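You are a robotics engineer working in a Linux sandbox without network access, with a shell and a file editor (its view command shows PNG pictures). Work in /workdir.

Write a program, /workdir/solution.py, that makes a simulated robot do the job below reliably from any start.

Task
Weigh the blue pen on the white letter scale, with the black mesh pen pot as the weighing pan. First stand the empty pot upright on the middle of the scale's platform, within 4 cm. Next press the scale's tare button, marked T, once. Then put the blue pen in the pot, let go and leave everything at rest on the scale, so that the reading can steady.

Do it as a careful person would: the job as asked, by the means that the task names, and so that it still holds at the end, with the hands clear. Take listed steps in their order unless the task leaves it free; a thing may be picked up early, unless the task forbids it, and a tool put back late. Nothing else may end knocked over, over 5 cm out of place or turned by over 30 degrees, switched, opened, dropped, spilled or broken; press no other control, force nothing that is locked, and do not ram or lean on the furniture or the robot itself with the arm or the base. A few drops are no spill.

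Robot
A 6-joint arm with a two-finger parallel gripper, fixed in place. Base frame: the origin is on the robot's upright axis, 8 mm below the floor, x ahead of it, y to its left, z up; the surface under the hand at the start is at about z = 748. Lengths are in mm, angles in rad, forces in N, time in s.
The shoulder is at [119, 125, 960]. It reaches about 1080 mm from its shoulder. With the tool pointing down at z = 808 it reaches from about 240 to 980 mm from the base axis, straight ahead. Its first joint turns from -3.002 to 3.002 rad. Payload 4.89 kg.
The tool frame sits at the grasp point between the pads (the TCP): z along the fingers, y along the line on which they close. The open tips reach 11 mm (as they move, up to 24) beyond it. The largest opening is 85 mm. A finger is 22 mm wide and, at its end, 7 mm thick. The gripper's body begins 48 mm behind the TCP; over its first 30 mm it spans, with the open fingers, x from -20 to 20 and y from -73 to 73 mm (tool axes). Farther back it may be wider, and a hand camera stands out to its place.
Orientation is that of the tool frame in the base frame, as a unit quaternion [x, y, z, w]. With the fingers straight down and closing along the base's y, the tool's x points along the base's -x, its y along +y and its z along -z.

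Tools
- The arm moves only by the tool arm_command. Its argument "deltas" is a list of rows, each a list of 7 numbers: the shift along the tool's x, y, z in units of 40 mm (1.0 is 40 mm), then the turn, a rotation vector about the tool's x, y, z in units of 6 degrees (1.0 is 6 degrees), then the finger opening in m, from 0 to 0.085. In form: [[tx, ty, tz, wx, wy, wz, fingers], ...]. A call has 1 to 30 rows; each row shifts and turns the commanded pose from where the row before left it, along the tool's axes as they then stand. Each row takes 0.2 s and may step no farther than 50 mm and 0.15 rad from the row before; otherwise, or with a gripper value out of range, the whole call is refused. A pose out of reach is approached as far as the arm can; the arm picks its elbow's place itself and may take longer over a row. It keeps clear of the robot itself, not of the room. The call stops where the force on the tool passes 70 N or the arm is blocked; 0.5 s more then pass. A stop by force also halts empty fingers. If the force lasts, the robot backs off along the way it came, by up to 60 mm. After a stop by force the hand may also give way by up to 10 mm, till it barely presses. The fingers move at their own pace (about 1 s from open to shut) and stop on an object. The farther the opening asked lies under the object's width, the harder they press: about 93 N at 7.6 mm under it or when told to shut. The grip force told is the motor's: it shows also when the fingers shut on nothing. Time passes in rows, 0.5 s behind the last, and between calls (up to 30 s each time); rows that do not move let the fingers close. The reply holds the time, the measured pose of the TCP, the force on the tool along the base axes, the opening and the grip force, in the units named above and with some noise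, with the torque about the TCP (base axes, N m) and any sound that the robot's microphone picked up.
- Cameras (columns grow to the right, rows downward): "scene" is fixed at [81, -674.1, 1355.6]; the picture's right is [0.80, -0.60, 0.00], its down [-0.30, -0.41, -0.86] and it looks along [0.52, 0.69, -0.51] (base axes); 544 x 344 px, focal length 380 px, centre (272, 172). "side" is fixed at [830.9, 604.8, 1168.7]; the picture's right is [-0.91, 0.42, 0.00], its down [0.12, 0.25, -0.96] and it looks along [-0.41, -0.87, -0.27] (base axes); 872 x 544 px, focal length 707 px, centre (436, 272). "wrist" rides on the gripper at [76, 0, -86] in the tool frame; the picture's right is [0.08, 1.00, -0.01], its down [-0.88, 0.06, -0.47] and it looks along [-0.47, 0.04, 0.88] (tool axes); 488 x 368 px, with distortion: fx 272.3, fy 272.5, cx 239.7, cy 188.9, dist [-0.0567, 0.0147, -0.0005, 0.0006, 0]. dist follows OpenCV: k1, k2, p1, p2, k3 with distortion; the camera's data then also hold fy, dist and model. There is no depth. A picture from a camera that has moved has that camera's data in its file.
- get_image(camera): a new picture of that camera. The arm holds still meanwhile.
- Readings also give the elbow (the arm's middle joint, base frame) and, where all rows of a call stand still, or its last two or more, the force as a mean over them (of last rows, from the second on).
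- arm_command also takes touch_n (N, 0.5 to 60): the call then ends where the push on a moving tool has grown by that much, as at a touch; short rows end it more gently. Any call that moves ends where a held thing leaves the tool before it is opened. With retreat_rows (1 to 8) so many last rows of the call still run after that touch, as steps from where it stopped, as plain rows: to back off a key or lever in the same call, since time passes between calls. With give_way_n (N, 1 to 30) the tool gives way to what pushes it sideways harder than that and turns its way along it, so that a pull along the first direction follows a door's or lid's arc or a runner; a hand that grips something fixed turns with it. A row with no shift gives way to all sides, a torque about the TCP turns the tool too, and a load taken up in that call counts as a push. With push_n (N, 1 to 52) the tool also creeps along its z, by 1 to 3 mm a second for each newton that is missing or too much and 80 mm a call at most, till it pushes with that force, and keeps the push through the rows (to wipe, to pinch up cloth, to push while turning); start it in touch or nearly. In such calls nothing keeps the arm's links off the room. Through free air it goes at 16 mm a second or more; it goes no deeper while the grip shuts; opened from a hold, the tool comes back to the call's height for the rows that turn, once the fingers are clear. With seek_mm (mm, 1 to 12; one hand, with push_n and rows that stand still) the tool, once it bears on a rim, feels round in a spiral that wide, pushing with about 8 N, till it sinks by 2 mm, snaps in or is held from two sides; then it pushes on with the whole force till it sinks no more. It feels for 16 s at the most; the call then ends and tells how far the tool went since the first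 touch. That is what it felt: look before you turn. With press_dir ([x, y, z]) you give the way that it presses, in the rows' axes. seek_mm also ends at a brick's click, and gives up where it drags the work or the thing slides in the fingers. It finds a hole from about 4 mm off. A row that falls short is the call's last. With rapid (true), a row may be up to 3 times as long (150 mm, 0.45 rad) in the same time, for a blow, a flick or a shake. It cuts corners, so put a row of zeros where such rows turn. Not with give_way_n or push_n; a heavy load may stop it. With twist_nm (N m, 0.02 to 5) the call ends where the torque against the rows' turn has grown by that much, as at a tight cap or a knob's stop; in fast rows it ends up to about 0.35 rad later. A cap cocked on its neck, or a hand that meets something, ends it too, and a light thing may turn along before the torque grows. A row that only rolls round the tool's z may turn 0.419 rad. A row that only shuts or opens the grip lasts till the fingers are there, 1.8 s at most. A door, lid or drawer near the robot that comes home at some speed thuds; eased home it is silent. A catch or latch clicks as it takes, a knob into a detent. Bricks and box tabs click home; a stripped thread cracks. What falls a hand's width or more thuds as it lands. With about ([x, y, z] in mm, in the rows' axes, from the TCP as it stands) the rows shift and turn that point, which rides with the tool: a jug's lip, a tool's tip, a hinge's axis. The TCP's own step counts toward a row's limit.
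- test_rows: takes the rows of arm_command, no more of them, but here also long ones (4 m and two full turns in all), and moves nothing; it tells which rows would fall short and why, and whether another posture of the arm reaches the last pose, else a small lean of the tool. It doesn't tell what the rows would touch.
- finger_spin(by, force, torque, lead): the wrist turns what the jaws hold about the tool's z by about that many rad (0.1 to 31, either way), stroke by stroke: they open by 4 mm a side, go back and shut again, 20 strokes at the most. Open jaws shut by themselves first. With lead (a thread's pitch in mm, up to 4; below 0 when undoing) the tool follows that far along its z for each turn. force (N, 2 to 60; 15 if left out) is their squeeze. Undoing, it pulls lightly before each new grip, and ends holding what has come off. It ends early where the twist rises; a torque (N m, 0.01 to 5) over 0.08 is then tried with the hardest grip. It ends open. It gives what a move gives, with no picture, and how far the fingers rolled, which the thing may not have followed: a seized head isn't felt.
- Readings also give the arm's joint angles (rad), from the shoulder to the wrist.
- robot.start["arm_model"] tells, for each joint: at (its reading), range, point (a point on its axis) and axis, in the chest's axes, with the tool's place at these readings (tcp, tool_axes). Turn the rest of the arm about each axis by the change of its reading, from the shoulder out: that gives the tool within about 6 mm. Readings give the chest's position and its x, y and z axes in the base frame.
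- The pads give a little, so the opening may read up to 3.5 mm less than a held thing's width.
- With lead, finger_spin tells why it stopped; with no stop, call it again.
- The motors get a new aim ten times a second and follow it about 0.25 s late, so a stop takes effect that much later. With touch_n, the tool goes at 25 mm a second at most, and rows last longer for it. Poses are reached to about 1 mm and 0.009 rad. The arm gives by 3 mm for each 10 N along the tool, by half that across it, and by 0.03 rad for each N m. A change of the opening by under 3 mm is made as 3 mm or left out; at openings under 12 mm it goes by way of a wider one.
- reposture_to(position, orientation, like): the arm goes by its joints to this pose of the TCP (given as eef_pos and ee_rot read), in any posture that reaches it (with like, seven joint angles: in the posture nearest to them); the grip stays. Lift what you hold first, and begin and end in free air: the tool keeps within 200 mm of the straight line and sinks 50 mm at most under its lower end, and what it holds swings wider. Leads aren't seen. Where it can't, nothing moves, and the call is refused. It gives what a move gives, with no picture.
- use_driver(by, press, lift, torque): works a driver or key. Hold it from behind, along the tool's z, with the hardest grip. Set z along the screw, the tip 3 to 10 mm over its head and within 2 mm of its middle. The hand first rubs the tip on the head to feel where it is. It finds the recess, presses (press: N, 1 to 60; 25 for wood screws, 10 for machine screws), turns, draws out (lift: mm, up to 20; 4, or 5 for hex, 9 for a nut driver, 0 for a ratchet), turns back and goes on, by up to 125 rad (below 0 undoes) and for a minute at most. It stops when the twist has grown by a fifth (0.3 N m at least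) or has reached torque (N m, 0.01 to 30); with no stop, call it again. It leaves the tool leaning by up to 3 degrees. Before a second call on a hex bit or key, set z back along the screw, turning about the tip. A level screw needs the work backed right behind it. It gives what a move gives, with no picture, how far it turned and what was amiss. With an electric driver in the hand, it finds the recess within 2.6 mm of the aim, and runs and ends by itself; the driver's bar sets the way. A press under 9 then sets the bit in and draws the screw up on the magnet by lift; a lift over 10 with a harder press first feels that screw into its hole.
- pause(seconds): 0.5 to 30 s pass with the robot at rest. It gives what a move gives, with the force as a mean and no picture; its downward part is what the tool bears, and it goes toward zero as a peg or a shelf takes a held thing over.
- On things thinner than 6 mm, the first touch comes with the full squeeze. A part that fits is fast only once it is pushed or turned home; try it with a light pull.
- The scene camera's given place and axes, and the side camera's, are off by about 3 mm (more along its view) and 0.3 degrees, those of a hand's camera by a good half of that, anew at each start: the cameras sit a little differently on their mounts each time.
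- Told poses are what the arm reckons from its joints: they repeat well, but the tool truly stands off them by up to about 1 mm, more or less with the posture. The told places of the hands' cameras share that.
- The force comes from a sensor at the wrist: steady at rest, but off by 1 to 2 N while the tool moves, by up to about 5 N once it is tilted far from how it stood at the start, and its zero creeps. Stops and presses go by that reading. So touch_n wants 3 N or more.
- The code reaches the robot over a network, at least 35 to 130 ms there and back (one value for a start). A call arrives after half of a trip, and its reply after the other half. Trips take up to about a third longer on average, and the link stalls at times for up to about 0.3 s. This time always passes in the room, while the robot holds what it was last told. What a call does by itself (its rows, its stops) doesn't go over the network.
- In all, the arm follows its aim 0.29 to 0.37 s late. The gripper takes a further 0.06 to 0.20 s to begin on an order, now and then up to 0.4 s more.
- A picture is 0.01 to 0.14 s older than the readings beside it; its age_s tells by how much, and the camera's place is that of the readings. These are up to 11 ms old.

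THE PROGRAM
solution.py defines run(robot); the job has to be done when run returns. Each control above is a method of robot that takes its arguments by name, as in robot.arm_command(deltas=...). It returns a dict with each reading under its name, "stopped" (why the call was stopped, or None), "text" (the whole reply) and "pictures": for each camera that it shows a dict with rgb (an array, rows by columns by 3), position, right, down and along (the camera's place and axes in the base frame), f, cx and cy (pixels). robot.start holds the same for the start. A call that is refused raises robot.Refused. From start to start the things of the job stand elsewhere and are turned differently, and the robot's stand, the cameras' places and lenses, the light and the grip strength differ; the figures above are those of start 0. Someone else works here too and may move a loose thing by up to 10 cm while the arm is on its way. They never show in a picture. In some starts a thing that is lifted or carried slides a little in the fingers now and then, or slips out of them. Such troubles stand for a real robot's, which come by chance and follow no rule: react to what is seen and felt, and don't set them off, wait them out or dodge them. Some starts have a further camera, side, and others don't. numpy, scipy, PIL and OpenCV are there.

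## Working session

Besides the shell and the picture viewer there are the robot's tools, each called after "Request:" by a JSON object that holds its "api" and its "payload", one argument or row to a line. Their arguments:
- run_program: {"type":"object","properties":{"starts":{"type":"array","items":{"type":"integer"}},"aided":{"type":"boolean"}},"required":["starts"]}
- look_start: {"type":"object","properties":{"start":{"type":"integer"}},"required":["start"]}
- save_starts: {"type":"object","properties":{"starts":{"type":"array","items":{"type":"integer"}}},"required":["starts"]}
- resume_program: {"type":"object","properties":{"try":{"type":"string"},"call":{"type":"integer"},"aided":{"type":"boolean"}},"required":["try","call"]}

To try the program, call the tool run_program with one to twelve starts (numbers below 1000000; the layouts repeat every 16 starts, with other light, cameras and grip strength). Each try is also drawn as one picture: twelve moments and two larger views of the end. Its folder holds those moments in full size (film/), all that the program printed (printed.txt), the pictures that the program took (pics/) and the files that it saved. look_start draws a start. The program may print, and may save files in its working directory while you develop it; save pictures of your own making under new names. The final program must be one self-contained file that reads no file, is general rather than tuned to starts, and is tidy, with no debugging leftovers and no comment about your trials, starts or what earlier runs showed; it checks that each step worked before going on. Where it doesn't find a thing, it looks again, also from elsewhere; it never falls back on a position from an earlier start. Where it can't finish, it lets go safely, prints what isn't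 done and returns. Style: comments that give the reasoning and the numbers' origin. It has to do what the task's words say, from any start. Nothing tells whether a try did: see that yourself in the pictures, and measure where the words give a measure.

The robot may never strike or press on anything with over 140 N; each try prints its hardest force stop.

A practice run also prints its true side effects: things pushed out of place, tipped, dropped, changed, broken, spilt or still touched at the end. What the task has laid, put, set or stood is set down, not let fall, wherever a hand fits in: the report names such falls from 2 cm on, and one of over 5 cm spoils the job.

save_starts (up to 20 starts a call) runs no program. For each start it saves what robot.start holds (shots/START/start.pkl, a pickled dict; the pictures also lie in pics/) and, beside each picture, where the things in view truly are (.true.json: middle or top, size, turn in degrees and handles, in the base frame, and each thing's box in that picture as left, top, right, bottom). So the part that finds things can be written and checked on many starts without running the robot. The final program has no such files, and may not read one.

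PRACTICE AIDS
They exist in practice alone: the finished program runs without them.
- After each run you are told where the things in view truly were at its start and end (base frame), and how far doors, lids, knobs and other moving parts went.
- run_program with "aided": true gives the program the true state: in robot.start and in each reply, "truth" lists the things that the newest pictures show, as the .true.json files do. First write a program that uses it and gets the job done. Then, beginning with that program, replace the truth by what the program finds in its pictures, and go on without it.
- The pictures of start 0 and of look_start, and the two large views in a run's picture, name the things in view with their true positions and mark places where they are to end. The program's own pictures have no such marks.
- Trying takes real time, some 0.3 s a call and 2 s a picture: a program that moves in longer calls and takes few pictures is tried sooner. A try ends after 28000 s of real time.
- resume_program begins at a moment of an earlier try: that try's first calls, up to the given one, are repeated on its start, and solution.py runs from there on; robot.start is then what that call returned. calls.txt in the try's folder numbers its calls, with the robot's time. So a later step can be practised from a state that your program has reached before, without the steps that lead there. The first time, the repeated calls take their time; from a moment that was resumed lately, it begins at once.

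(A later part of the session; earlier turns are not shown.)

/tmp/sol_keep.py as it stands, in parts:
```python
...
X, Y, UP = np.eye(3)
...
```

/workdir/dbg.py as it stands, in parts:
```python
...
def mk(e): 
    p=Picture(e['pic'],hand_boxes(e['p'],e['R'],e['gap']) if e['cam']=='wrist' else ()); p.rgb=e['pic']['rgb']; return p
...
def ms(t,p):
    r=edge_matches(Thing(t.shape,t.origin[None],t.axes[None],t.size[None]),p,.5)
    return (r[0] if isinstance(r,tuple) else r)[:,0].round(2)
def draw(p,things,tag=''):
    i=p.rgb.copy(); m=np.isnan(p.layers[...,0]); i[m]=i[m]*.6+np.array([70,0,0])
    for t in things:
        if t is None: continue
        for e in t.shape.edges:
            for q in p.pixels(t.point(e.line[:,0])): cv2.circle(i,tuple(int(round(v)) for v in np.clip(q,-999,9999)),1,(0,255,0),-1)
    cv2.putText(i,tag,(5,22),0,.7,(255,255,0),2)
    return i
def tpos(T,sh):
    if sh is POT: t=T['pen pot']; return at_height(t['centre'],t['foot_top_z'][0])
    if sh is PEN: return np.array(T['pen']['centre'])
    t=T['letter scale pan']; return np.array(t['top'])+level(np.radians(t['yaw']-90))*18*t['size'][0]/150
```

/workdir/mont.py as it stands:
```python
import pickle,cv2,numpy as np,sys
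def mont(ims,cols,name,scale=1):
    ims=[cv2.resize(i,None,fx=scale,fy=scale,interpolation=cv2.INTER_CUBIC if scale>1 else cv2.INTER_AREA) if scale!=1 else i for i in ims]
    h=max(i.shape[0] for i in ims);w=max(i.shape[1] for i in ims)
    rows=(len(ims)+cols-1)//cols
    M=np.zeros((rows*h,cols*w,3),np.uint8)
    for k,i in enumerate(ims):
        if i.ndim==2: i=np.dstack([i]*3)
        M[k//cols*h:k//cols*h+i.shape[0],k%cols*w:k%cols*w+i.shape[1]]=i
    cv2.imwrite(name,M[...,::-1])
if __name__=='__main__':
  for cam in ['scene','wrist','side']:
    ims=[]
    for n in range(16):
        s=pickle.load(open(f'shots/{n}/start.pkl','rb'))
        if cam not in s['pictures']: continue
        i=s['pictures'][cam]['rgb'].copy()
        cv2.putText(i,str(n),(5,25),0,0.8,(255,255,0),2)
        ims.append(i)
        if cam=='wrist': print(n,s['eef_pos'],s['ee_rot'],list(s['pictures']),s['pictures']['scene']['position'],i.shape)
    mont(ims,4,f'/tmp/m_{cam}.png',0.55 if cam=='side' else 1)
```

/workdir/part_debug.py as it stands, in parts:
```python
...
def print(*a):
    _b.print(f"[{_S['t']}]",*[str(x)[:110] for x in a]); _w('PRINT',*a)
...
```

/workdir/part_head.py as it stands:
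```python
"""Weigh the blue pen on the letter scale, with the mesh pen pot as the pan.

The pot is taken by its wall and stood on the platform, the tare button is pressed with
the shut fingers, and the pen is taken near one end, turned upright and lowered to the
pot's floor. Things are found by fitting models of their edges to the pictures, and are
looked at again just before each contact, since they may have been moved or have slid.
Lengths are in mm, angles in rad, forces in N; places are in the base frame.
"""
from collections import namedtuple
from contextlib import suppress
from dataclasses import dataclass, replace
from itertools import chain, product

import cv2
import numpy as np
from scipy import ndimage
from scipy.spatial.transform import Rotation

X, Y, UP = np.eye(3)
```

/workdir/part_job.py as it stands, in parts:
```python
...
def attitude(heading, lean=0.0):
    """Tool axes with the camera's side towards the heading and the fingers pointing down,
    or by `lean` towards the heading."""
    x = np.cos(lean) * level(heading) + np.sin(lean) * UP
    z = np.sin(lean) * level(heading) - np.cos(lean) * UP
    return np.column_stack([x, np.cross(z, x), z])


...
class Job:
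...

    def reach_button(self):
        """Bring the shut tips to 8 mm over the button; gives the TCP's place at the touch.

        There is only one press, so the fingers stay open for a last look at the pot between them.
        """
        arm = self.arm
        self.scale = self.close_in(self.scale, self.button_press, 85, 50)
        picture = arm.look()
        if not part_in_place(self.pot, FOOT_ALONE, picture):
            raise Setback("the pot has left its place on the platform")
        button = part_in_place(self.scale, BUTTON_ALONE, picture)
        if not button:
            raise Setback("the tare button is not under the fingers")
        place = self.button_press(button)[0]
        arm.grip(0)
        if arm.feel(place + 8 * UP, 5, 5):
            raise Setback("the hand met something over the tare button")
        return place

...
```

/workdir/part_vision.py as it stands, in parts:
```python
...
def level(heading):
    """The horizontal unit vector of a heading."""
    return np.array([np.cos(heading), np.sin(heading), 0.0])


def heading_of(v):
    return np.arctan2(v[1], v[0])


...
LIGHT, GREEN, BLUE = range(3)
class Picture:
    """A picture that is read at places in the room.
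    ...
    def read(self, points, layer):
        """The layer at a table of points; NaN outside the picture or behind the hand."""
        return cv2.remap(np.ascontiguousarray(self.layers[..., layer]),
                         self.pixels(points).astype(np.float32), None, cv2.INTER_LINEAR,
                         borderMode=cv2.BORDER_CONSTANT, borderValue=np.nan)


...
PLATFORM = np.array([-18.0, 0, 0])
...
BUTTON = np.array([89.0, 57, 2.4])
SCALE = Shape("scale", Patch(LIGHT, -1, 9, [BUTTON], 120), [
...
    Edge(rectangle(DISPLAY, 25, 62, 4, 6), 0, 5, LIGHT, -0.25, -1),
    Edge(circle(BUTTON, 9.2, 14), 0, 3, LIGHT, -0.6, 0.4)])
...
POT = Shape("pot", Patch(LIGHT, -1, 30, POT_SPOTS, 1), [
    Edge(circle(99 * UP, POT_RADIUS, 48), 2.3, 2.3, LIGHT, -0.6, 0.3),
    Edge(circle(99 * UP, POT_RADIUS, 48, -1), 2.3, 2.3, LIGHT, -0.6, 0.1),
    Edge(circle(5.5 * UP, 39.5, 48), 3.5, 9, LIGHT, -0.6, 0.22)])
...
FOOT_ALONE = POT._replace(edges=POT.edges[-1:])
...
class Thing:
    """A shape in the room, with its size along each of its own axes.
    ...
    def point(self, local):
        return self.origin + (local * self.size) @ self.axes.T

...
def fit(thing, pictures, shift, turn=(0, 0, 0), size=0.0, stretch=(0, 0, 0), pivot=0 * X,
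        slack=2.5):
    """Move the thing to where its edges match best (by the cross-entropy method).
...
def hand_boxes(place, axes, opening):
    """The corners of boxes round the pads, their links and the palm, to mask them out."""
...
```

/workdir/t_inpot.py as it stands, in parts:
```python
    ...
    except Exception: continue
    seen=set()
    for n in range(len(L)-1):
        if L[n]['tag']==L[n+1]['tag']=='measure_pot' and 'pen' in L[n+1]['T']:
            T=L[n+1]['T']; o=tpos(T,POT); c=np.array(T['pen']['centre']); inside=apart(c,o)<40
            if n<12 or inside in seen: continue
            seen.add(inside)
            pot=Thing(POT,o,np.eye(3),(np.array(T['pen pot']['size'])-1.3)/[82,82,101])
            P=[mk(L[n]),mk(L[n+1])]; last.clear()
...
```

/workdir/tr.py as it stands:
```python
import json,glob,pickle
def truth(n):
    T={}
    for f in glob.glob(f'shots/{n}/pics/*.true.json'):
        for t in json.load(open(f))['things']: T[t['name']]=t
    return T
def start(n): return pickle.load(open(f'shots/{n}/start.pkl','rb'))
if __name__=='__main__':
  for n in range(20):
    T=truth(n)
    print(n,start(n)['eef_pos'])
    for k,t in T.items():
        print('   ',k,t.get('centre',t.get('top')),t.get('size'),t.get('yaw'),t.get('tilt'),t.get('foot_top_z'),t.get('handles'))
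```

```bash
cd /workdir && cat part_vision.py
```

```text
# ---------------------------------------------------------------- geometry

def unit(v):
    return v / (np.linalg.norm(v, axis=-1, keepdims=True) + 1e-12)


def level(heading):
    """The horizontal unit vector of a heading."""
    return np.array([np.cos(heading), np.sin(heading), 0.0])


def heading_of(v):
    return np.arctan2(v[1], v[0])


def angle_between(a, b):
    return np.arccos(np.clip(unit(a) @ unit(b), -1, 1))


def apart(a, b):
    """The distance as seen from above."""
    return np.linalg.norm((a - b)[..., :2], axis=-1)


def at_height(point, z):
    return np.array([point[0], point[1], z])


def rotation(vector):
    return Rotation.from_rotvec(vector).as_matrix()


def frame_along(direction):
    """Axes (columns) with x along the direction and y level."""
    x, y = unit(direction), unit(np.cross(UP, direction))
    return np.column_stack([x, y, np.cross(x, y)])


def turn_onto(a, b):
    """The smallest rotation that takes direction a to direction b."""
    return rotation(unit(np.cross(a, b)) * angle_between(a, b))


def crossing(eyes, targets):
    """The point nearest to the lines from the eyes to the targets, and the worst miss."""
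    across = [np.eye(3) - np.outer(d, d) for d in unit(np.subtract(targets, eyes))]
    point = np.linalg.lstsq(sum(across), sum(a @ e for a, e in zip(across, eyes)), rcond=None)[0]
    return point, max(np.linalg.norm(a @ (point - e)) for a, e in zip(across, eyes))


def tip_reach(opening):
    """How far the tips stand beyond the TCP: on an arc from 24 mm shut to 11 mm open."""
    return 24 - 13 * (opening / 85) ** 2.5


# ---------------------------------------------------------------- pictures

LIGHT, GREEN, BLUE = range(3)


class Picture:
    """A picture that is read at places in the room.

    Its layers are brightness over the picture's median and two logarithmic colour ratios,
    so a step across an edge depends little on the exposure or the colour cast.
    """

    def __init__(self, data, masked_boxes=()):
        self.eye = np.array(data["position"], float)
        self.axes = np.array([data["right"], data["down"], data["along"]], float)
        self.focal = np.array([data["f"], data.get("fy", data["f"])])
        self.centre = np.array([data["cx"], data["cy"]]) - 0.5  # to the middles of pixels
        self.distortion = data.get("dist", np.zeros(5))
        # The blur and the offset keep the grain of dark parts from passing for colour.
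        rgb = cv2.GaussianBlur(np.asarray(data["rgb"], np.float32), (0, 0), 0.7)
        red, green, blue = np.log(rgb + 12).transpose(2, 0, 1)
        hand = np.zeros(rgb.shape[:2], np.uint8)
        for corners in masked_boxes:
            cv2.fillConvexPoly(hand, cv2.convexHull(self.pixels(corners).astype(np.int32)), 1)
        hidden = cv2.dilate(hand, np.ones((7, 7), np.uint8)) > 0
        grey = rgb.mean(axis=2)
        self.layers = np.dstack([grey / np.median(grey[~hidden]), green - (red + blue) / 2,
                                 blue - (red + green) / 2])
        self.layers[hidden] = np.nan

    def pixels(self, points):
        """OpenCV's lens model; its polynomial is held constant far outside the picture."""
        local = (points - self.eye) @ self.axes.T
        depth = np.maximum(local[..., 2], 1.0)
        x, y = local[..., 0] / depth, local[..., 1] / depth
        k1, k2, p1, p2, k3 = self.distortion
        r2 = np.minimum(x * x + y * y, 2.0)
        radial = 1 + r2 * (k1 + r2 * (k2 + r2 * k3))
        bent = np.stack([x * radial + 2 * p1 * x * y + p2 * (r2 + 2 * x * x),
                         y * radial + 2 * p2 * x * y + p1 * (r2 + 2 * y * y)], axis=-1)
        return bent * self.focal + self.centre

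    def read(self, points, layer):
        """The layer at a table of points; NaN outside the picture or behind the hand."""
        return cv2.remap(np.ascontiguousarray(self.layers[..., layer]),
                         self.pixels(points).astype(np.float32), None, cv2.INTER_LINEAR,
                         borderMode=cv2.BORDER_CONSTANT, borderValue=np.nan)


# ---------------------------------------------------------------- models of the things

# A line is a table of (point, tangent, outward direction). The visible edge lies `radius`
# beside it, as the outline of a wire does. Across the edge, the inside (looked at no
# deeper than `depth`) exceeds the outside by about `step` in `layer`. In a true find, the
# edge's match (1 at best) reaches `least`; with -1 it helps the fit but may be missing.
Edge = namedtuple("Edge", "line radius depth layer step least")

# A search begins at patches that stand out in `layer` by `sign`, of about `radius`. It
# tries each patch as each of the `spots` on the thing, with so many `headings`.
Patch = namedtuple("Patch", "layer sign radius spots headings")
Shape = namedtuple("Shape", "name patch edges")


def circle(centre, radius, count, outward=1):
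    angles = np.linspace(0, 2 * np.pi, count, endpoint=False)
    return np.array([(centre + radius * level(a), level(a + np.pi / 2), outward * level(a))
                     for a in angles])


def stroke(middle, along, length, outward, count):
    return np.array([(middle + s * along, along, outward)
                     for s in np.linspace(-length / 2, length / 2, count)])


def rectangle(centre, length, width, corner, count):
    """The four straight sides, without `corner` at each of their ends."""
    return np.vstack([stroke(centre + sign * out * span / 2, along, side - 2 * corner,
                             sign * out, count)
                      for out, span, along, side in ((X, length, Y, width), (Y, width, X, length))
                      for sign in (1, -1)])


def flanks(begin, end, count):
    return np.vstack([stroke((begin + end) / 2 * X, X, end - begin, side, count)
                      for side in (Y, -Y)])


def seam(x, outward):
    """A line across the pen's upper side."""
    return stroke(np.array([x, 0, 4.5]), Y, 4, outward * X, 3)


# The measures are those of the things at size 1, read off rectified pictures. The size,
# and the proportions of pot and scale, are fitted.
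# Scale: origin in the middle of its top, x towards the display. The platform is the part
# of the top behind the display.
SCALE_LENGTH, SCALE_WIDTH, SCALE_HEIGHT = 226, 175, 18.5
PLATFORM = np.array([-18.0, 0, 0])
DISPLAY = np.array([89.0, 0, 0])
BUTTON = np.array([89.0, 57, 2.4])
SCALE = Shape("scale", Patch(LIGHT, -1, 9, [BUTTON], 120), [
    Edge(rectangle(np.zeros(3), SCALE_LENGTH, SCALE_WIDTH, 22, 14), 0, 9, LIGHT, 0.25, 0.35),
    Edge(rectangle(DISPLAY, 25, 62, 4, 6), 0, 5, GREEN, 0.07, 0.25),
    Edge(rectangle(DISPLAY, 25, 62, 4, 6), 0, 5, LIGHT, -0.25, -1),
    Edge(circle(BUTTON, 9.2, 14), 0, 3, LIGHT, -0.6, 0.4)])
BUTTON_ALONE = SCALE._replace(edges=SCALE.edges[-1:])

# Pot: origin in the middle of its foot, z along its axis.
POT_RADIUS, POT_HEIGHT, POT_FLOOR = 40.5, 101, 6
POT_SPOTS = list(product(range(-24, 25, 4), range(-24, 25, 4), [4]))
POT = Shape("pot", Patch(LIGHT, -1, 30, POT_SPOTS, 1), [
    Edge(circle(99 * UP, POT_RADIUS, 48), 2.3, 2.3, LIGHT, -0.6, 0.3),
    Edge(circle(99 * UP, POT_RADIUS, 48, -1), 2.3, 2.3, LIGHT, -0.6, 0.1),
    Edge(circle(5.5 * UP, 39.5, 48), 3.5, 9, LIGHT, -0.6, 0.22)])
RIM_ALONE = POT._replace(edges=POT.edges[:1])
FOOT_ALONE = POT._replace(edges=POT.edges[-1:])

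# Pen: origin in its middle, x towards the tip. The blue barrel runs from -65 to 21 with a
# steel ring at -11.5, the black grip on to 56; the steel ends hardly show on the desk.
PEN_LENGTH, PEN_RADIUS = 146, 5
PEN_SPOTS = list(product(range(-50, 9, 6), (-1.5, 1.5), [0]))
PEN = Shape("pen", Patch(BLUE, 1, 14, PEN_SPOTS, 60), [
    Edge(flanks(-60, 18, 16), PEN_RADIUS, 5, BLUE, 0.45, 0.35),
    Edge(flanks(24, 53, 8), PEN_RADIUS, 5, LIGHT, -0.6, -1),
    Edge(np.vstack([seam(-65, -1), seam(21, 1)]), 0, 9, BLUE, 0.45, 0.25),
    Edge(seam(56, 1), 0, 9, LIGHT, -0.6, -1),
    Edge(np.vstack([seam(-11.5, 1), seam(-11.5, -1)]), 1.3, 1.3, BLUE, -0.6, -1)])


@dataclass(frozen=True)
class Thing:
    """A shape in the room, with its size along each of its own axes.

    The fields may have one more leading axis, to hold many guesses at once.
    """
    shape: Shape
    origin: np.ndarray
    axes: np.ndarray
    size: np.ndarray

    def point(self, local):
        return self.origin + (local * self.size) @ self.axes.T

    def tilt(self):
        return angle_between(self.axes[:, 2], UP)

    def pick(self, index):
        return Thing(self.shape, self.origin[index], self.axes[index], self.size[index])


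def edge_matches(guesses, picture, slack):
    """How well each edge (rows) of each guess (columns) shows in the picture.

    The layer is compared a little to either side of the edge: 1.2 pixels or 1 mm, about
    the blur, and `slack` more while the guesses are still rough.
    """
    to_room = guesses.axes.transpose(0, 2, 1)
    size = guesses.size[:, None]
    matches = []
    for edge in guesses.shape.edges:
        points = guesses.origin[:, None] + (edge.line[:, 0] * size) @ to_room
        rays = points - picture.eye
        across = unit(np.cross(edge.line[:, 1] @ to_room, rays))
        across *= np.sign((across * (edge.line[:, 2] @ to_room)).sum(-1, keepdims=True))
        pixel = np.linalg.norm(rays, axis=-1, keepdims=True) / picture.focal[0]
        reach = np.maximum(1.2 * pixel, 1.0) + slack
        outline = points + across * edge.radius * size[..., 1:2]
        step = (picture.read(outline - across * np.minimum(reach, edge.depth), edge.layer)
                - picture.read(outline + across * reach, edge.layer))
        share = np.isfinite(step).mean(axis=1)
        # An edge that is nearly all hidden must not score by a few lucky points.
        matches.append(np.nan_to_num(np.tanh(step / edge.step)).mean(axis=1)
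                       / np.maximum(share, 0.35))
    return np.array(matches)


def matches_of(thing, picture):
    return edge_matches(thing.pick(np.newaxis), picture, 0.5)[:, 0]


def support(thing, picture):
    """The sum of the thing's edge matches, or 0 where one of its edges is missing."""
    matches = matches_of(thing, picture)
    complete = all(m >= edge.least for m, edge in zip(matches, thing.shape.edges))
    return matches.sum() if complete else 0.0


def best_of(things, picture):
    """The best supported of the things, or None if none is."""
    best = max(things, key=lambda thing: support(thing, picture), default=None)
    return best if best and support(best, picture) else None


def fit(thing, pictures, shift, turn=(0, 0, 0), size=0.0, stretch=(0, 0, 0), pivot=0 * X,
        slack=2.5):
    """Move the thing to where its edges match best (by the cross-entropy method).

    The arguments tell how far off it may be, along its own axes and about them at the pivot;
    0 holds a value fixed. A weak pull towards the given pose settles what the pictures
    leave open.
    """
    spread = np.array([*shift, *turn, size, *stretch], float)

    def varied(steps):
        steps = steps * spread
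        axes = thing.axes @ rotation(steps[:, 3:6])
        origin = thing.point(pivot) + steps[:, :3] @ thing.axes.T - axes @ (pivot * thing.size)
        return Thing(thing.shape, origin, axes, thing.size * np.exp(steps[:, 6:7] + steps[:, 7:]))

    random = np.random.default_rng(0)
    mean, covariance = np.zeros(10), np.eye(10)
    for fading in np.clip(np.linspace(1, -0.4, 14), 0, 1):
        steps = random.multivariate_normal(mean, covariance, 300)
        guesses = varied(steps)
        score = np.mean([edge_matches(guesses, p, slack * fading).sum(axis=0)
                         for p in pictures], axis=0)
        score -= 0.01 * (steps[:, spread > 0] ** 2).sum(axis=1)
        best = steps[np.argsort(score)[-30:]]
        # The spread is taken about the old mean, so it stays wide while the mean travels.
        covariance = (best - mean).T @ (best - mean) / len(best) + 1e-4 * np.eye(10)
        mean = best.mean(axis=0)
    return varied(mean[None]).pick(0)


def patches(picture, patch, z):
    """The places at height z within the arm's reach that look most like the patch."""
    cell = 3
    x, y = np.mgrid[200:1020:cell, -850:850:cell]
    places = np.dstack([x, y, np.full(x.shape, z)])
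    values = patch.sign * picture.read(places, patch.layer)
    seen = np.isfinite(values)
    total, weight = (cv2.GaussianBlur(a, (0, 0), 0.5 * patch.radius / cell)
                     for a in (np.nan_to_num(values), seen.astype(np.float32)))
    smooth = np.where(seen, total / (weight + 1e-6), -np.inf)
    # It has to beat three quarters of a ring round it: the desk beside a red thing is
    # greener than its mean surroundings, but not than most of them.
    ring = np.round(circle(0 * X, 2.3 * patch.radius / cell, 12)[:, 0, :2]).astype(int)
    around = np.sort([np.roll(smooth, offset, (0, 1)) for offset in ring], axis=0)[8]
    excess = np.subtract(smooth, around, out=np.zeros_like(smooth),
                         where=seen & np.isfinite(around))
    peaks = (excess == ndimage.maximum_filter(excess, 17)) & (excess > 0.005)
    return places[peaks][np.argsort(-excess[peaks])[:20]]


def find(shape, picture, z, size=None):
    """Search one picture for the shape, resting level with its origin at height z.

    A wrong height only scales a flat thing about the camera, so where the size isn't known
    yet, a wide range of sizes covers a rough height as well.
    """
    known = size is not None
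    sizes = [size] if known else [np.full(3, s) for s in np.geomspace(0.76, 1.18, 7)]
    turns = rotation(np.outer(np.arange(shape.patch.headings), UP)
                     * 2 * np.pi / shape.patch.headings)
    axes, sizes, spots = map(np.array, zip(*product(turns, sizes, shape.patch.spots)))
    offsets = np.einsum("nij,nj->ni", axes, spots * sizes)
    rough = []
    for place in patches(picture, shape.patch, z + spots[0, 2]):
        origins = place - offsets
        origins[:, 2] = z
        guesses = Thing(shape, origins, axes, sizes)
        scores = edge_matches(guesses, picture, 3.0).sum(axis=0)
        # Roughly seen, a pen looks alike either way round, so each half turn gets its chance.
        rough += [(scores[half].max(), guesses.pick(half[scores[half].argmax()]))
                  for half in np.array_split(np.arange(len(scores)), 2)]
    rough.sort(key=lambda pair: -pair[0])
    fitted = [fit(thing, [picture], (4, 4, 0), (0, 0, 0.05), 0 if known else 0.04,
                  (0, 0, 0.04 if shape is POT and not known else 0)) for _, thing in rough[:4]]
    return best_of(fitted, picture)


def find_again(thing, picture):
    """The resting thing as it is now: at its last place, or moved from there."""
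    near = fit(thing, [picture], 3 * np.hypot(*thing.axes[:2]),
               (0, 0, 0 if thing.shape is POT else 0.03))
    if support(near, picture):
        return near
    # Things get moved by 100 mm at most, so a find much farther off is something else.
    moved = find(thing.shape, picture, thing.origin[2], thing.size)
    return moved if moved and apart(moved.origin, thing.origin) < 130 else None


def part_in_place(thing, part, picture):
    """The thing, fitted by one part alone, if that shows where it should be; else None."""
    seen = fit(replace(thing, shape=part), [picture], (2, 2, 0), slack=1.5)
    return seen if support(seen, picture) else None


def find_tipped_pot(picture, z, size):
    """Search one picture for the pot propped on the scale's edge, its lowest point at height z."""
    frames = np.array([rotation(tilt * level(heading)) for tilt in (0.22, 0.42)
                       for heading in np.arange(0, 2 * np.pi, 0.13 / np.sin(tilt))])
    axes, shifts = map(np.array, zip(*product(frames, product(*[range(-36, 37, 6)] * 2, [0]))))
    middle = POT_HEIGHT / 2 * size[2]
    heights = z + 43 * size[0] * np.hypot(*axes[:, :2, 2].T) + middle * axes[:, 2, 2]
    fitted = []
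    for place in patches(picture, POT.patch, z + middle)[:4]:
        origins = at_height(place, 0) + shifts + np.outer(heights, UP) - middle * axes[:, :, 2]
        guesses = Thing(POT, origins, axes, np.tile(size, (len(axes), 1)))
        scores = edge_matches(guesses, picture, 3.0).sum(axis=0)
        fitted += [fit(guesses.pick(index), [picture], (3, 3, 3), (0.06, 0.06, 0), pivot=50 * UP)
                   for index in np.argsort(-scores)[:2]]
    return best_of(fitted, picture)


def find_pen_in_pot(size, pot, pictures):
    """Whether a pen stands in the pot, with either end on the floor, leaning any way."""
    origins, frames = [], []
    # From the floor's edge to the opposite rim, it leans by 0.65 rad.
    headings, leans = np.radians(range(0, 360, 8)), np.arange(0.2, 0.7, 0.11)
    for heading, lean, aside, end in product(headings, leans, range(-24, 25, 6), (1, -1)):
        rising = np.cos(lean) * UP + np.sin(lean) * level(heading)
        rest = pot.point(POT_HEIGHT * UP) + pot.size[0] * (
            np.sqrt((POT_RADIUS - PEN_RADIUS) ** 2 - aside ** 2) * level(heading)
            + aside * level(heading + np.pi / 2))
        inside = (POT_HEIGHT - POT_FLOOR) * pot.size[2] / np.cos(lean)
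        origins.append(rest + rising * (PEN_LENGTH / 2 * size[0] - inside))
        frames.append(frame_along(end * rising))
    guesses = Thing(PEN, np.array(origins), np.array(frames), np.tile(size, (len(frames), 1)))
    # Only the blue barrel counts, and less than on the desk: the mesh hides part of it.
    scores = np.min([edge_matches(guesses, p, 3.0)[0] for p in pictures], axis=0)
    pens = (fit(guesses.pick(index), pictures, (4, 3, 3), (0, 0.05, 0.05))
            for index in np.argsort(-scores)[:4])
    return any(all(matches_of(pen, p)[0] > 0.25 for p in pictures) for pen in pens)


def cluttered(pen, spot, picture):
    """Whether something lies where the fingers would land beside this spot of the pen.

    On a bare desk, the pen's soft shadow takes less than half of the light, and the colour
    varies by under 0.1; a pencil gives 0.4.
    """
    x, y = np.meshgrid(np.arange(-12, 13, 2), np.r_[-26:-9:2, 10:27:2])
    ground = pen.point(np.dstack([x + spot, y, 0 * x]))
    light, green = (np.ma.masked_invalid(picture.read(ground, layer)).compressed()
                    for layer in (LIGHT, GREEN))
    return light.size > 0 and (light.min() < 0.45 * light.max() or np.ptp(green) > 0.22)


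def beside_scale(scale, points):
    """How far points lie outside the scale's outline, whose corners have a radius of 20."""
    local = np.abs((points - scale.origin) @ scale.axes)[..., :2]
    core = np.array([SCALE_LENGTH, SCALE_WIDTH]) / 2 * scale.size[:2] - 20
    return np.linalg.norm(np.maximum(local - core, 0), axis=-1) - 20


def reading_width(scale, picture):
    """How wide the text on the display is at size 1, or None where it can't be made out.

    The text is centred. "0 g" is 31 mm wide, and each further digit adds 10 mm.
    """
    x, y = np.mgrid[-9:9.1:0.5, -28.5:28.6:0.5]
    light = picture.read(scale.point(DISPLAY + np.dstack([x, y, 0 * x])), LIGHT)
    ink = 1 - light.min(axis=0) / np.percentile(light, 80)
    if not ink.max() > 0.2:  # hidden (NaN), blank or washed out
        return None
    return np.ptp(y[0][ink > 0.55 * ink.max()])


def hand_boxes(place, axes, opening):
    """The corners of boxes round the pads, their links and the palm, to mask them out."""
    inner, tip = opening / 2, tip_reach(opening)
    boxes = [list(product((-20, 20), (-73, 73), (-80, -48)))]
    for side in (1, -1):
        pad = [*product((-12, 12), (inner, inner + 9), (tip + 1,)),
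               *product((-12, 12), (inner, inner + 17), (tip - 8, tip - 38))]
        link = [*product((-16, 16), (inner, inner + 27), (tip - 36,)),
                *product((-20, 20), (inner, inner + 33), (tip - 46,)),
                *product((-20, 20), (min(inner, 12), 75), (-62,))]
        boxes += [np.array(pad) * (1, side, 1), np.array(link) * (1, side, 1)]
    return [place + np.array(box) @ axes.T for box in boxes]
```

```bash
cd /workdir && cat t_us.py | head -60; cat build.sh; cat ends.py
```

```text
from dbg import *
import sys
def tscale(T):
    t=T['letter scale pan']; s=t['size'][0]/150
    return Thing(SCALE,tpos(T,SCALE),frame_along(level(np.radians(t['yaw']-90))),np.full(3,s))
if __name__=='__main__':
    L=pickle.load(open('runs/020_start131/log.pkl','rb'))
    sc=tscale(L[3]['T']); sc=fit(sc,[mk(e) for e in L[1:4]],(2,2,2),(0,0,.01),.02,(.02,.02,0)); print(sc.origin,sc.size)
    ims=[]
    for n in (11,12,13,15,17,21):
        p=mk(L[n]); f=find_again(sc,p) if L[n]['cam']=='wrist' else find(SCALE,p,sc.origin[2],sc.size)
        near=fit(sc,[p],(4,4,0),(0,0,.03))
        print(n,L[n]['cam'],f and (f.origin.round(),ms(f,p)),'near',ms(near,p))
        ims.append(cv2.resize(draw(p,[f],str(n)),(544,368)))
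    mont(ims,3,'/tmp/a.png',1)
cd /workdir; cat part_head.py part_vision.py part_job.py > solution.py; [ "$1" = d ] && cat part_debug.py >> solution.py; python3 -c "import ast;ast.parse(open('solution.py').read())"; wc -l solution.py
import sys,glob
from mont import *
ims=[]
for r in sorted(glob.glob(sys.argv[1])):
    f=sorted(glob.glob(r+'/pics/*wrist.png'))[-1]
    i=cv2.imread(f)[40:290,110:390,::-1].copy(); i=cv2.rotate(i,cv2.ROTATE_180)
    cv2.putText(i,r.split('start')[1],(5,22),0,.7,(255,255,0),2); ims.append(i)
mont(ims,4,'/tmp/a.png',1)
```

```bash
cd /workdir && cat > t_btn.py <<'E'
from t_us import *
import glob
ims=[];M=[];F=[];D=[];rng=np.random.default_rng(0)
for run in sorted(glob.glob('runs/025_*')):
    L=pickle.load(open(run+'/log.pkl','rb'))
    n=max(i for i,e in enumerate(L) if e['tag']=='reach_button'); e=L[n]; T=e['T']; p=mk(e)
    ps=np.array(T['pen pot']['size'])/[83.5,83.5,102.5]; ps[0]=ps[1]
    pot=Thing(FOOT_ALONE,tpos(T,POT),np.eye(3),ps); near=fit(pot,[p],(2,2,0),slack=1.5); M.append(ms(near,p))
    for k in range(20):
        d=rng.uniform(20,100)
        F.append(ms(fit(replace(pot,origin=pot.origin+d*level(rng.uniform(0,6.3))),[p],(2,2,0),slack=1.5),p)); D.append(d)
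    ims.append(draw(p,[near],run[5:]))
print(np.ravel(M)); F=np.ravel(F); D=np.array(D)
print(np.percentile(F,[50,90,97,100]).round(2), [(round(d),f) for d,f in zip(D,F) if f>0.2])
mont(ims,4,'/tmp/a.png',.7)
E
python t_btn.py
```

```text
[0.41 0.39 0.66 0.4  0.34 0.47 0.47 0.52]
[0.02 0.07 0.12 0.22] [(22, np.float64(0.22))]
```

View /tmp/a.png

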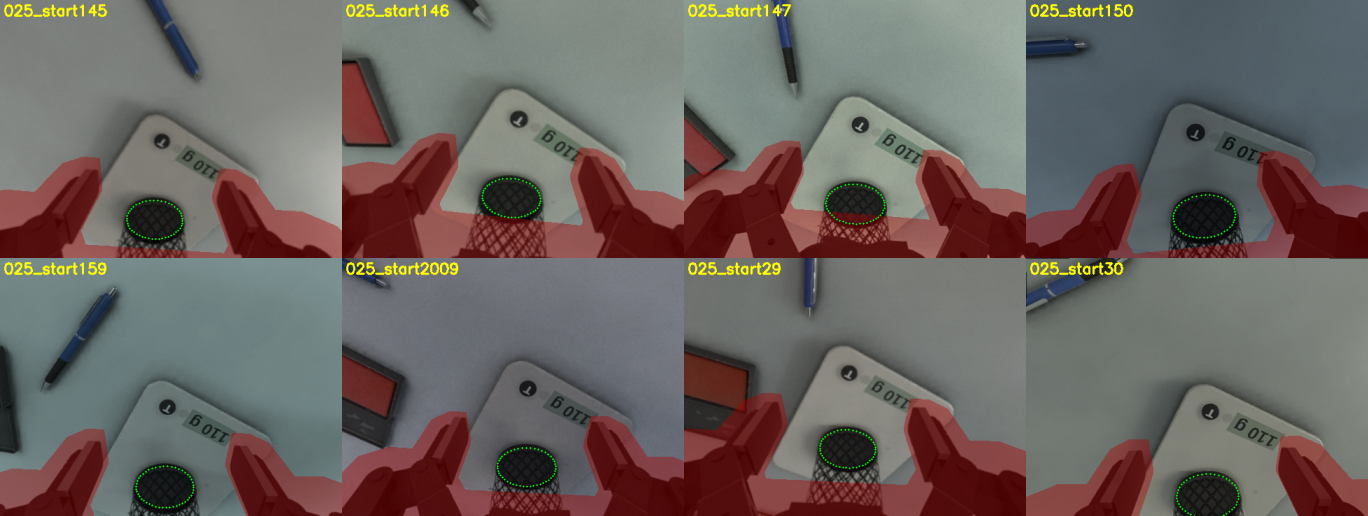

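```bash
cd /workdir && ls shots | wc -l && cat > t_fov.py <<'E'
from dbg import *
import glob,json
from scipy.spatial.transform import Rotation as R
rows=[]
cams=[]
for f in sorted(glob.glob('shots/*/start.pkl')):
    s=pickle.load(open(f,'rb')); cams.append((f.split('/')[1],s['pictures']['wrist'],np.array(s['eef_pos']),R.from_quat(s['ee_rot']).as_matrix()))
for name,w,pl,ax in cams:
    worst=1
    for ss,ps in ((1.06,.94),(.94,1.06),(1.06,1.06)):
      for off in (0,20):
        scale=Thing(SCALE,np.array([600.,0,750]),np.eye(3),np.full(3,ss))
        away=heading_of(BUTTON-PLATFORM); A=attitude(away); P=scale.point(BUTTON)+(24+50)*UP
        M=A@ax.T
        d=dict(w); d['position']=P+M@(np.array(w['position'])-pl)
        for k in ('right','down','along'): d[k]=M@np.array(w[k])
        p=Picture(d,hand_boxes(P,A,85))
        pts=scale.point(PLATFORM)-off*level(away)+POT.edges[-1].line[:,0]*ps
        vis=np.isfinite(p.read(pts[None],LIGHT)).mean()
        if off==0: worst=min(worst,vis)
        else: w2=vis
    rows.append((round(worst,2),round(w2,2),name))
rows.sort(); print(len(rows)); print(rows[:12])
E
python t_fov.py
```

```text
20Traceback (most recent call last):
  File "/workdir/t_fov.py", line 13, in <module>
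    away=heading_of(BUTTON-PLATFORM); A=attitude(away); P=scale.point(BUTTON)+(24+50)*UP
                                        ^^^^^^^^
NameError: name 'attitude' is not defined
```

```bash
cd /workdir && head -20 dbg.py; ls runs/024_start2015 runs/024_start2015/pics | head -20; cat runs/024_start2015/pics/$(ls runs/024_start2015/pics | grep wrist.*json | head -1); head -5 runs/024_start2015/calls.txt; python - <<'E'
import pickle
L=pickle.load(open('/workdir/runs/025_start30/log.pkl','rb')); print({k:(type(v)) for k,v in L[0].items()})
E
ls -d runs/*/log.pkl | wc -l
```

```text
exec(open('/workdir/part_head.py').read()+open('/workdir/part_vision.py').read())
import pickle,time
from tr import truth,start
from mont import mont
def mk(e): 
    p=Picture(e['pic'],hand_boxes(e['p'],e['R'],e['gap']) if e['cam']=='wrist' else ()); p.rgb=e['pic']['rgb']; return p
def sp(n,cam):
    s=start(n)
    if cam not in s['pictures']: return None
    return mk(dict(pic=s['pictures'][cam],p=np.array(s['eef_pos']),R=Rotation.from_quat(s['ee_rot']).as_matrix(),gap=s['finger_gap'],cam=cam))
def ms(t,p):
    r=edge_matches(Thing(t.shape,t.origin[None],t.axes[None],t.size[None]),p,.5)
    return (r[0] if isinstance(r,tuple) else r)[:,0].round(2)
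def draw(p,things,tag=''):
    i=p.rgb.copy(); m=np.isnan(p.layers[...,0]); i[m]=i[m]*.6+np.array([70,0,0])
    for t in things:
        if t is None: continue
        for e in t.shape.edges:
            for q in p.pixels(t.point(e.line[:,0])): cv2.circle(i,tuple(int(round(v)) for v in np.clip(q,-999,9999)),1,(0,255,0),-1)
    cv2.putText(i,tag,(5,22),0,.7,(255,255,0),2)
runs/024_start2015:
calls.txt
film
film.png
pics
printed.txt
solution.py

runs/024_start2015/pics:
000_scene.json
000_scene.png
000_side.json
000_side.png
000_wrist.json
000_wrist.png
002_wrist.json
002_wrist.png
003_scene.json
003_scene.png
007_wrist.json
{"position": [319.1, -390.9, 1085.9], "right": [0.0571, 0.9981, -0.0218], "down": [0.887, -0.0407, 0.46], "along": [0.4583, -0.0456, -0.8876], "f": 246.2, "cx": 236.2, "cy": 179.9, "fy": 246.9, "dist": [-0.0611, 0.0083, 0.0003, 0.0006, 0], "model": "radial", "age_s": 0.02}1 1.1 s pause
2 1.1 s get_image
3 2.1 s get_image
4 6.5 s arm_command
5 7.5 s pause
{'tag': <class 'str'>, 'cam': <class 'str'>, 'pic': <class 'dict'>, 'p': <class 'numpy.ndarray'>, 'R': <class 'numpy.ndarray'>, 'gap': <class 'float'>, 'T': <class 'dict'>}
128
```

```bash
cd /workdir && python - <<'E'
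s=open('t_fov.py').read()
s=s.replace("rows=[]\n","rows=[]\nexec(open('part_job.py').read())\n")
s=s.replace("for name,w,pl,ax in cams:","""seen=set()
for f in sorted(glob.glob('runs/*/log.pkl')):
    n=f.split('start')[1].split('/')[0]
    if n in seen: continue
    L=pickle.load(open(f,'rb')); e=[e for e in L if e.get('cam')=='wrist']
    if e and 'R' in e[0]: seen.add(n); cams.append((n,e[0]['pic'],e[0]['p'],e[0]['R']))
for name,w,pl,ax in cams:""")
open('t_fov.py','w').write(s)
E
python t_fov.py
```

```text
110
[(np.float64(0.48), np.float64(0.29), '120'), (np.float64(0.48), np.float64(0.31), '114'), (np.float64(0.48), np.float64(0.31), '130'), (np.float64(0.48), np.float64(0.31), '2'), (np.float64(0.48), np.float64(0.31), '2'), (np.float64(0.5), np.float64(0.33), '147'), (np.float64(0.52), np.float64(0.35), '12'), (np.float64(0.52), np.float64(0.35), '12'), (np.float64(0.52), np.float64(0.35), '24'), (np.float64(0.54), np.float64(0.38), '138'), (np.float64(0.54), np.float64(0.4), '102'), (np.float64(0.54), np.float64(0.4), '115')]
```

```bash
cd /workdir && sh build.sh && awk 'length>100{print FILENAME": "FNR": "length}' solution.py; grep -n -i -E "truth|open\(|pickle|debug|trial|start [0-9]|todo|imwrite" solution.py; python -m pyflakes solution.py 2>&1 | head; md5sum solution.py
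```

```text
1187 solution.py
python3.13: No module named pyflakes
89e8e66befaa7e3f57fb0849aee9aece  solution.py
```

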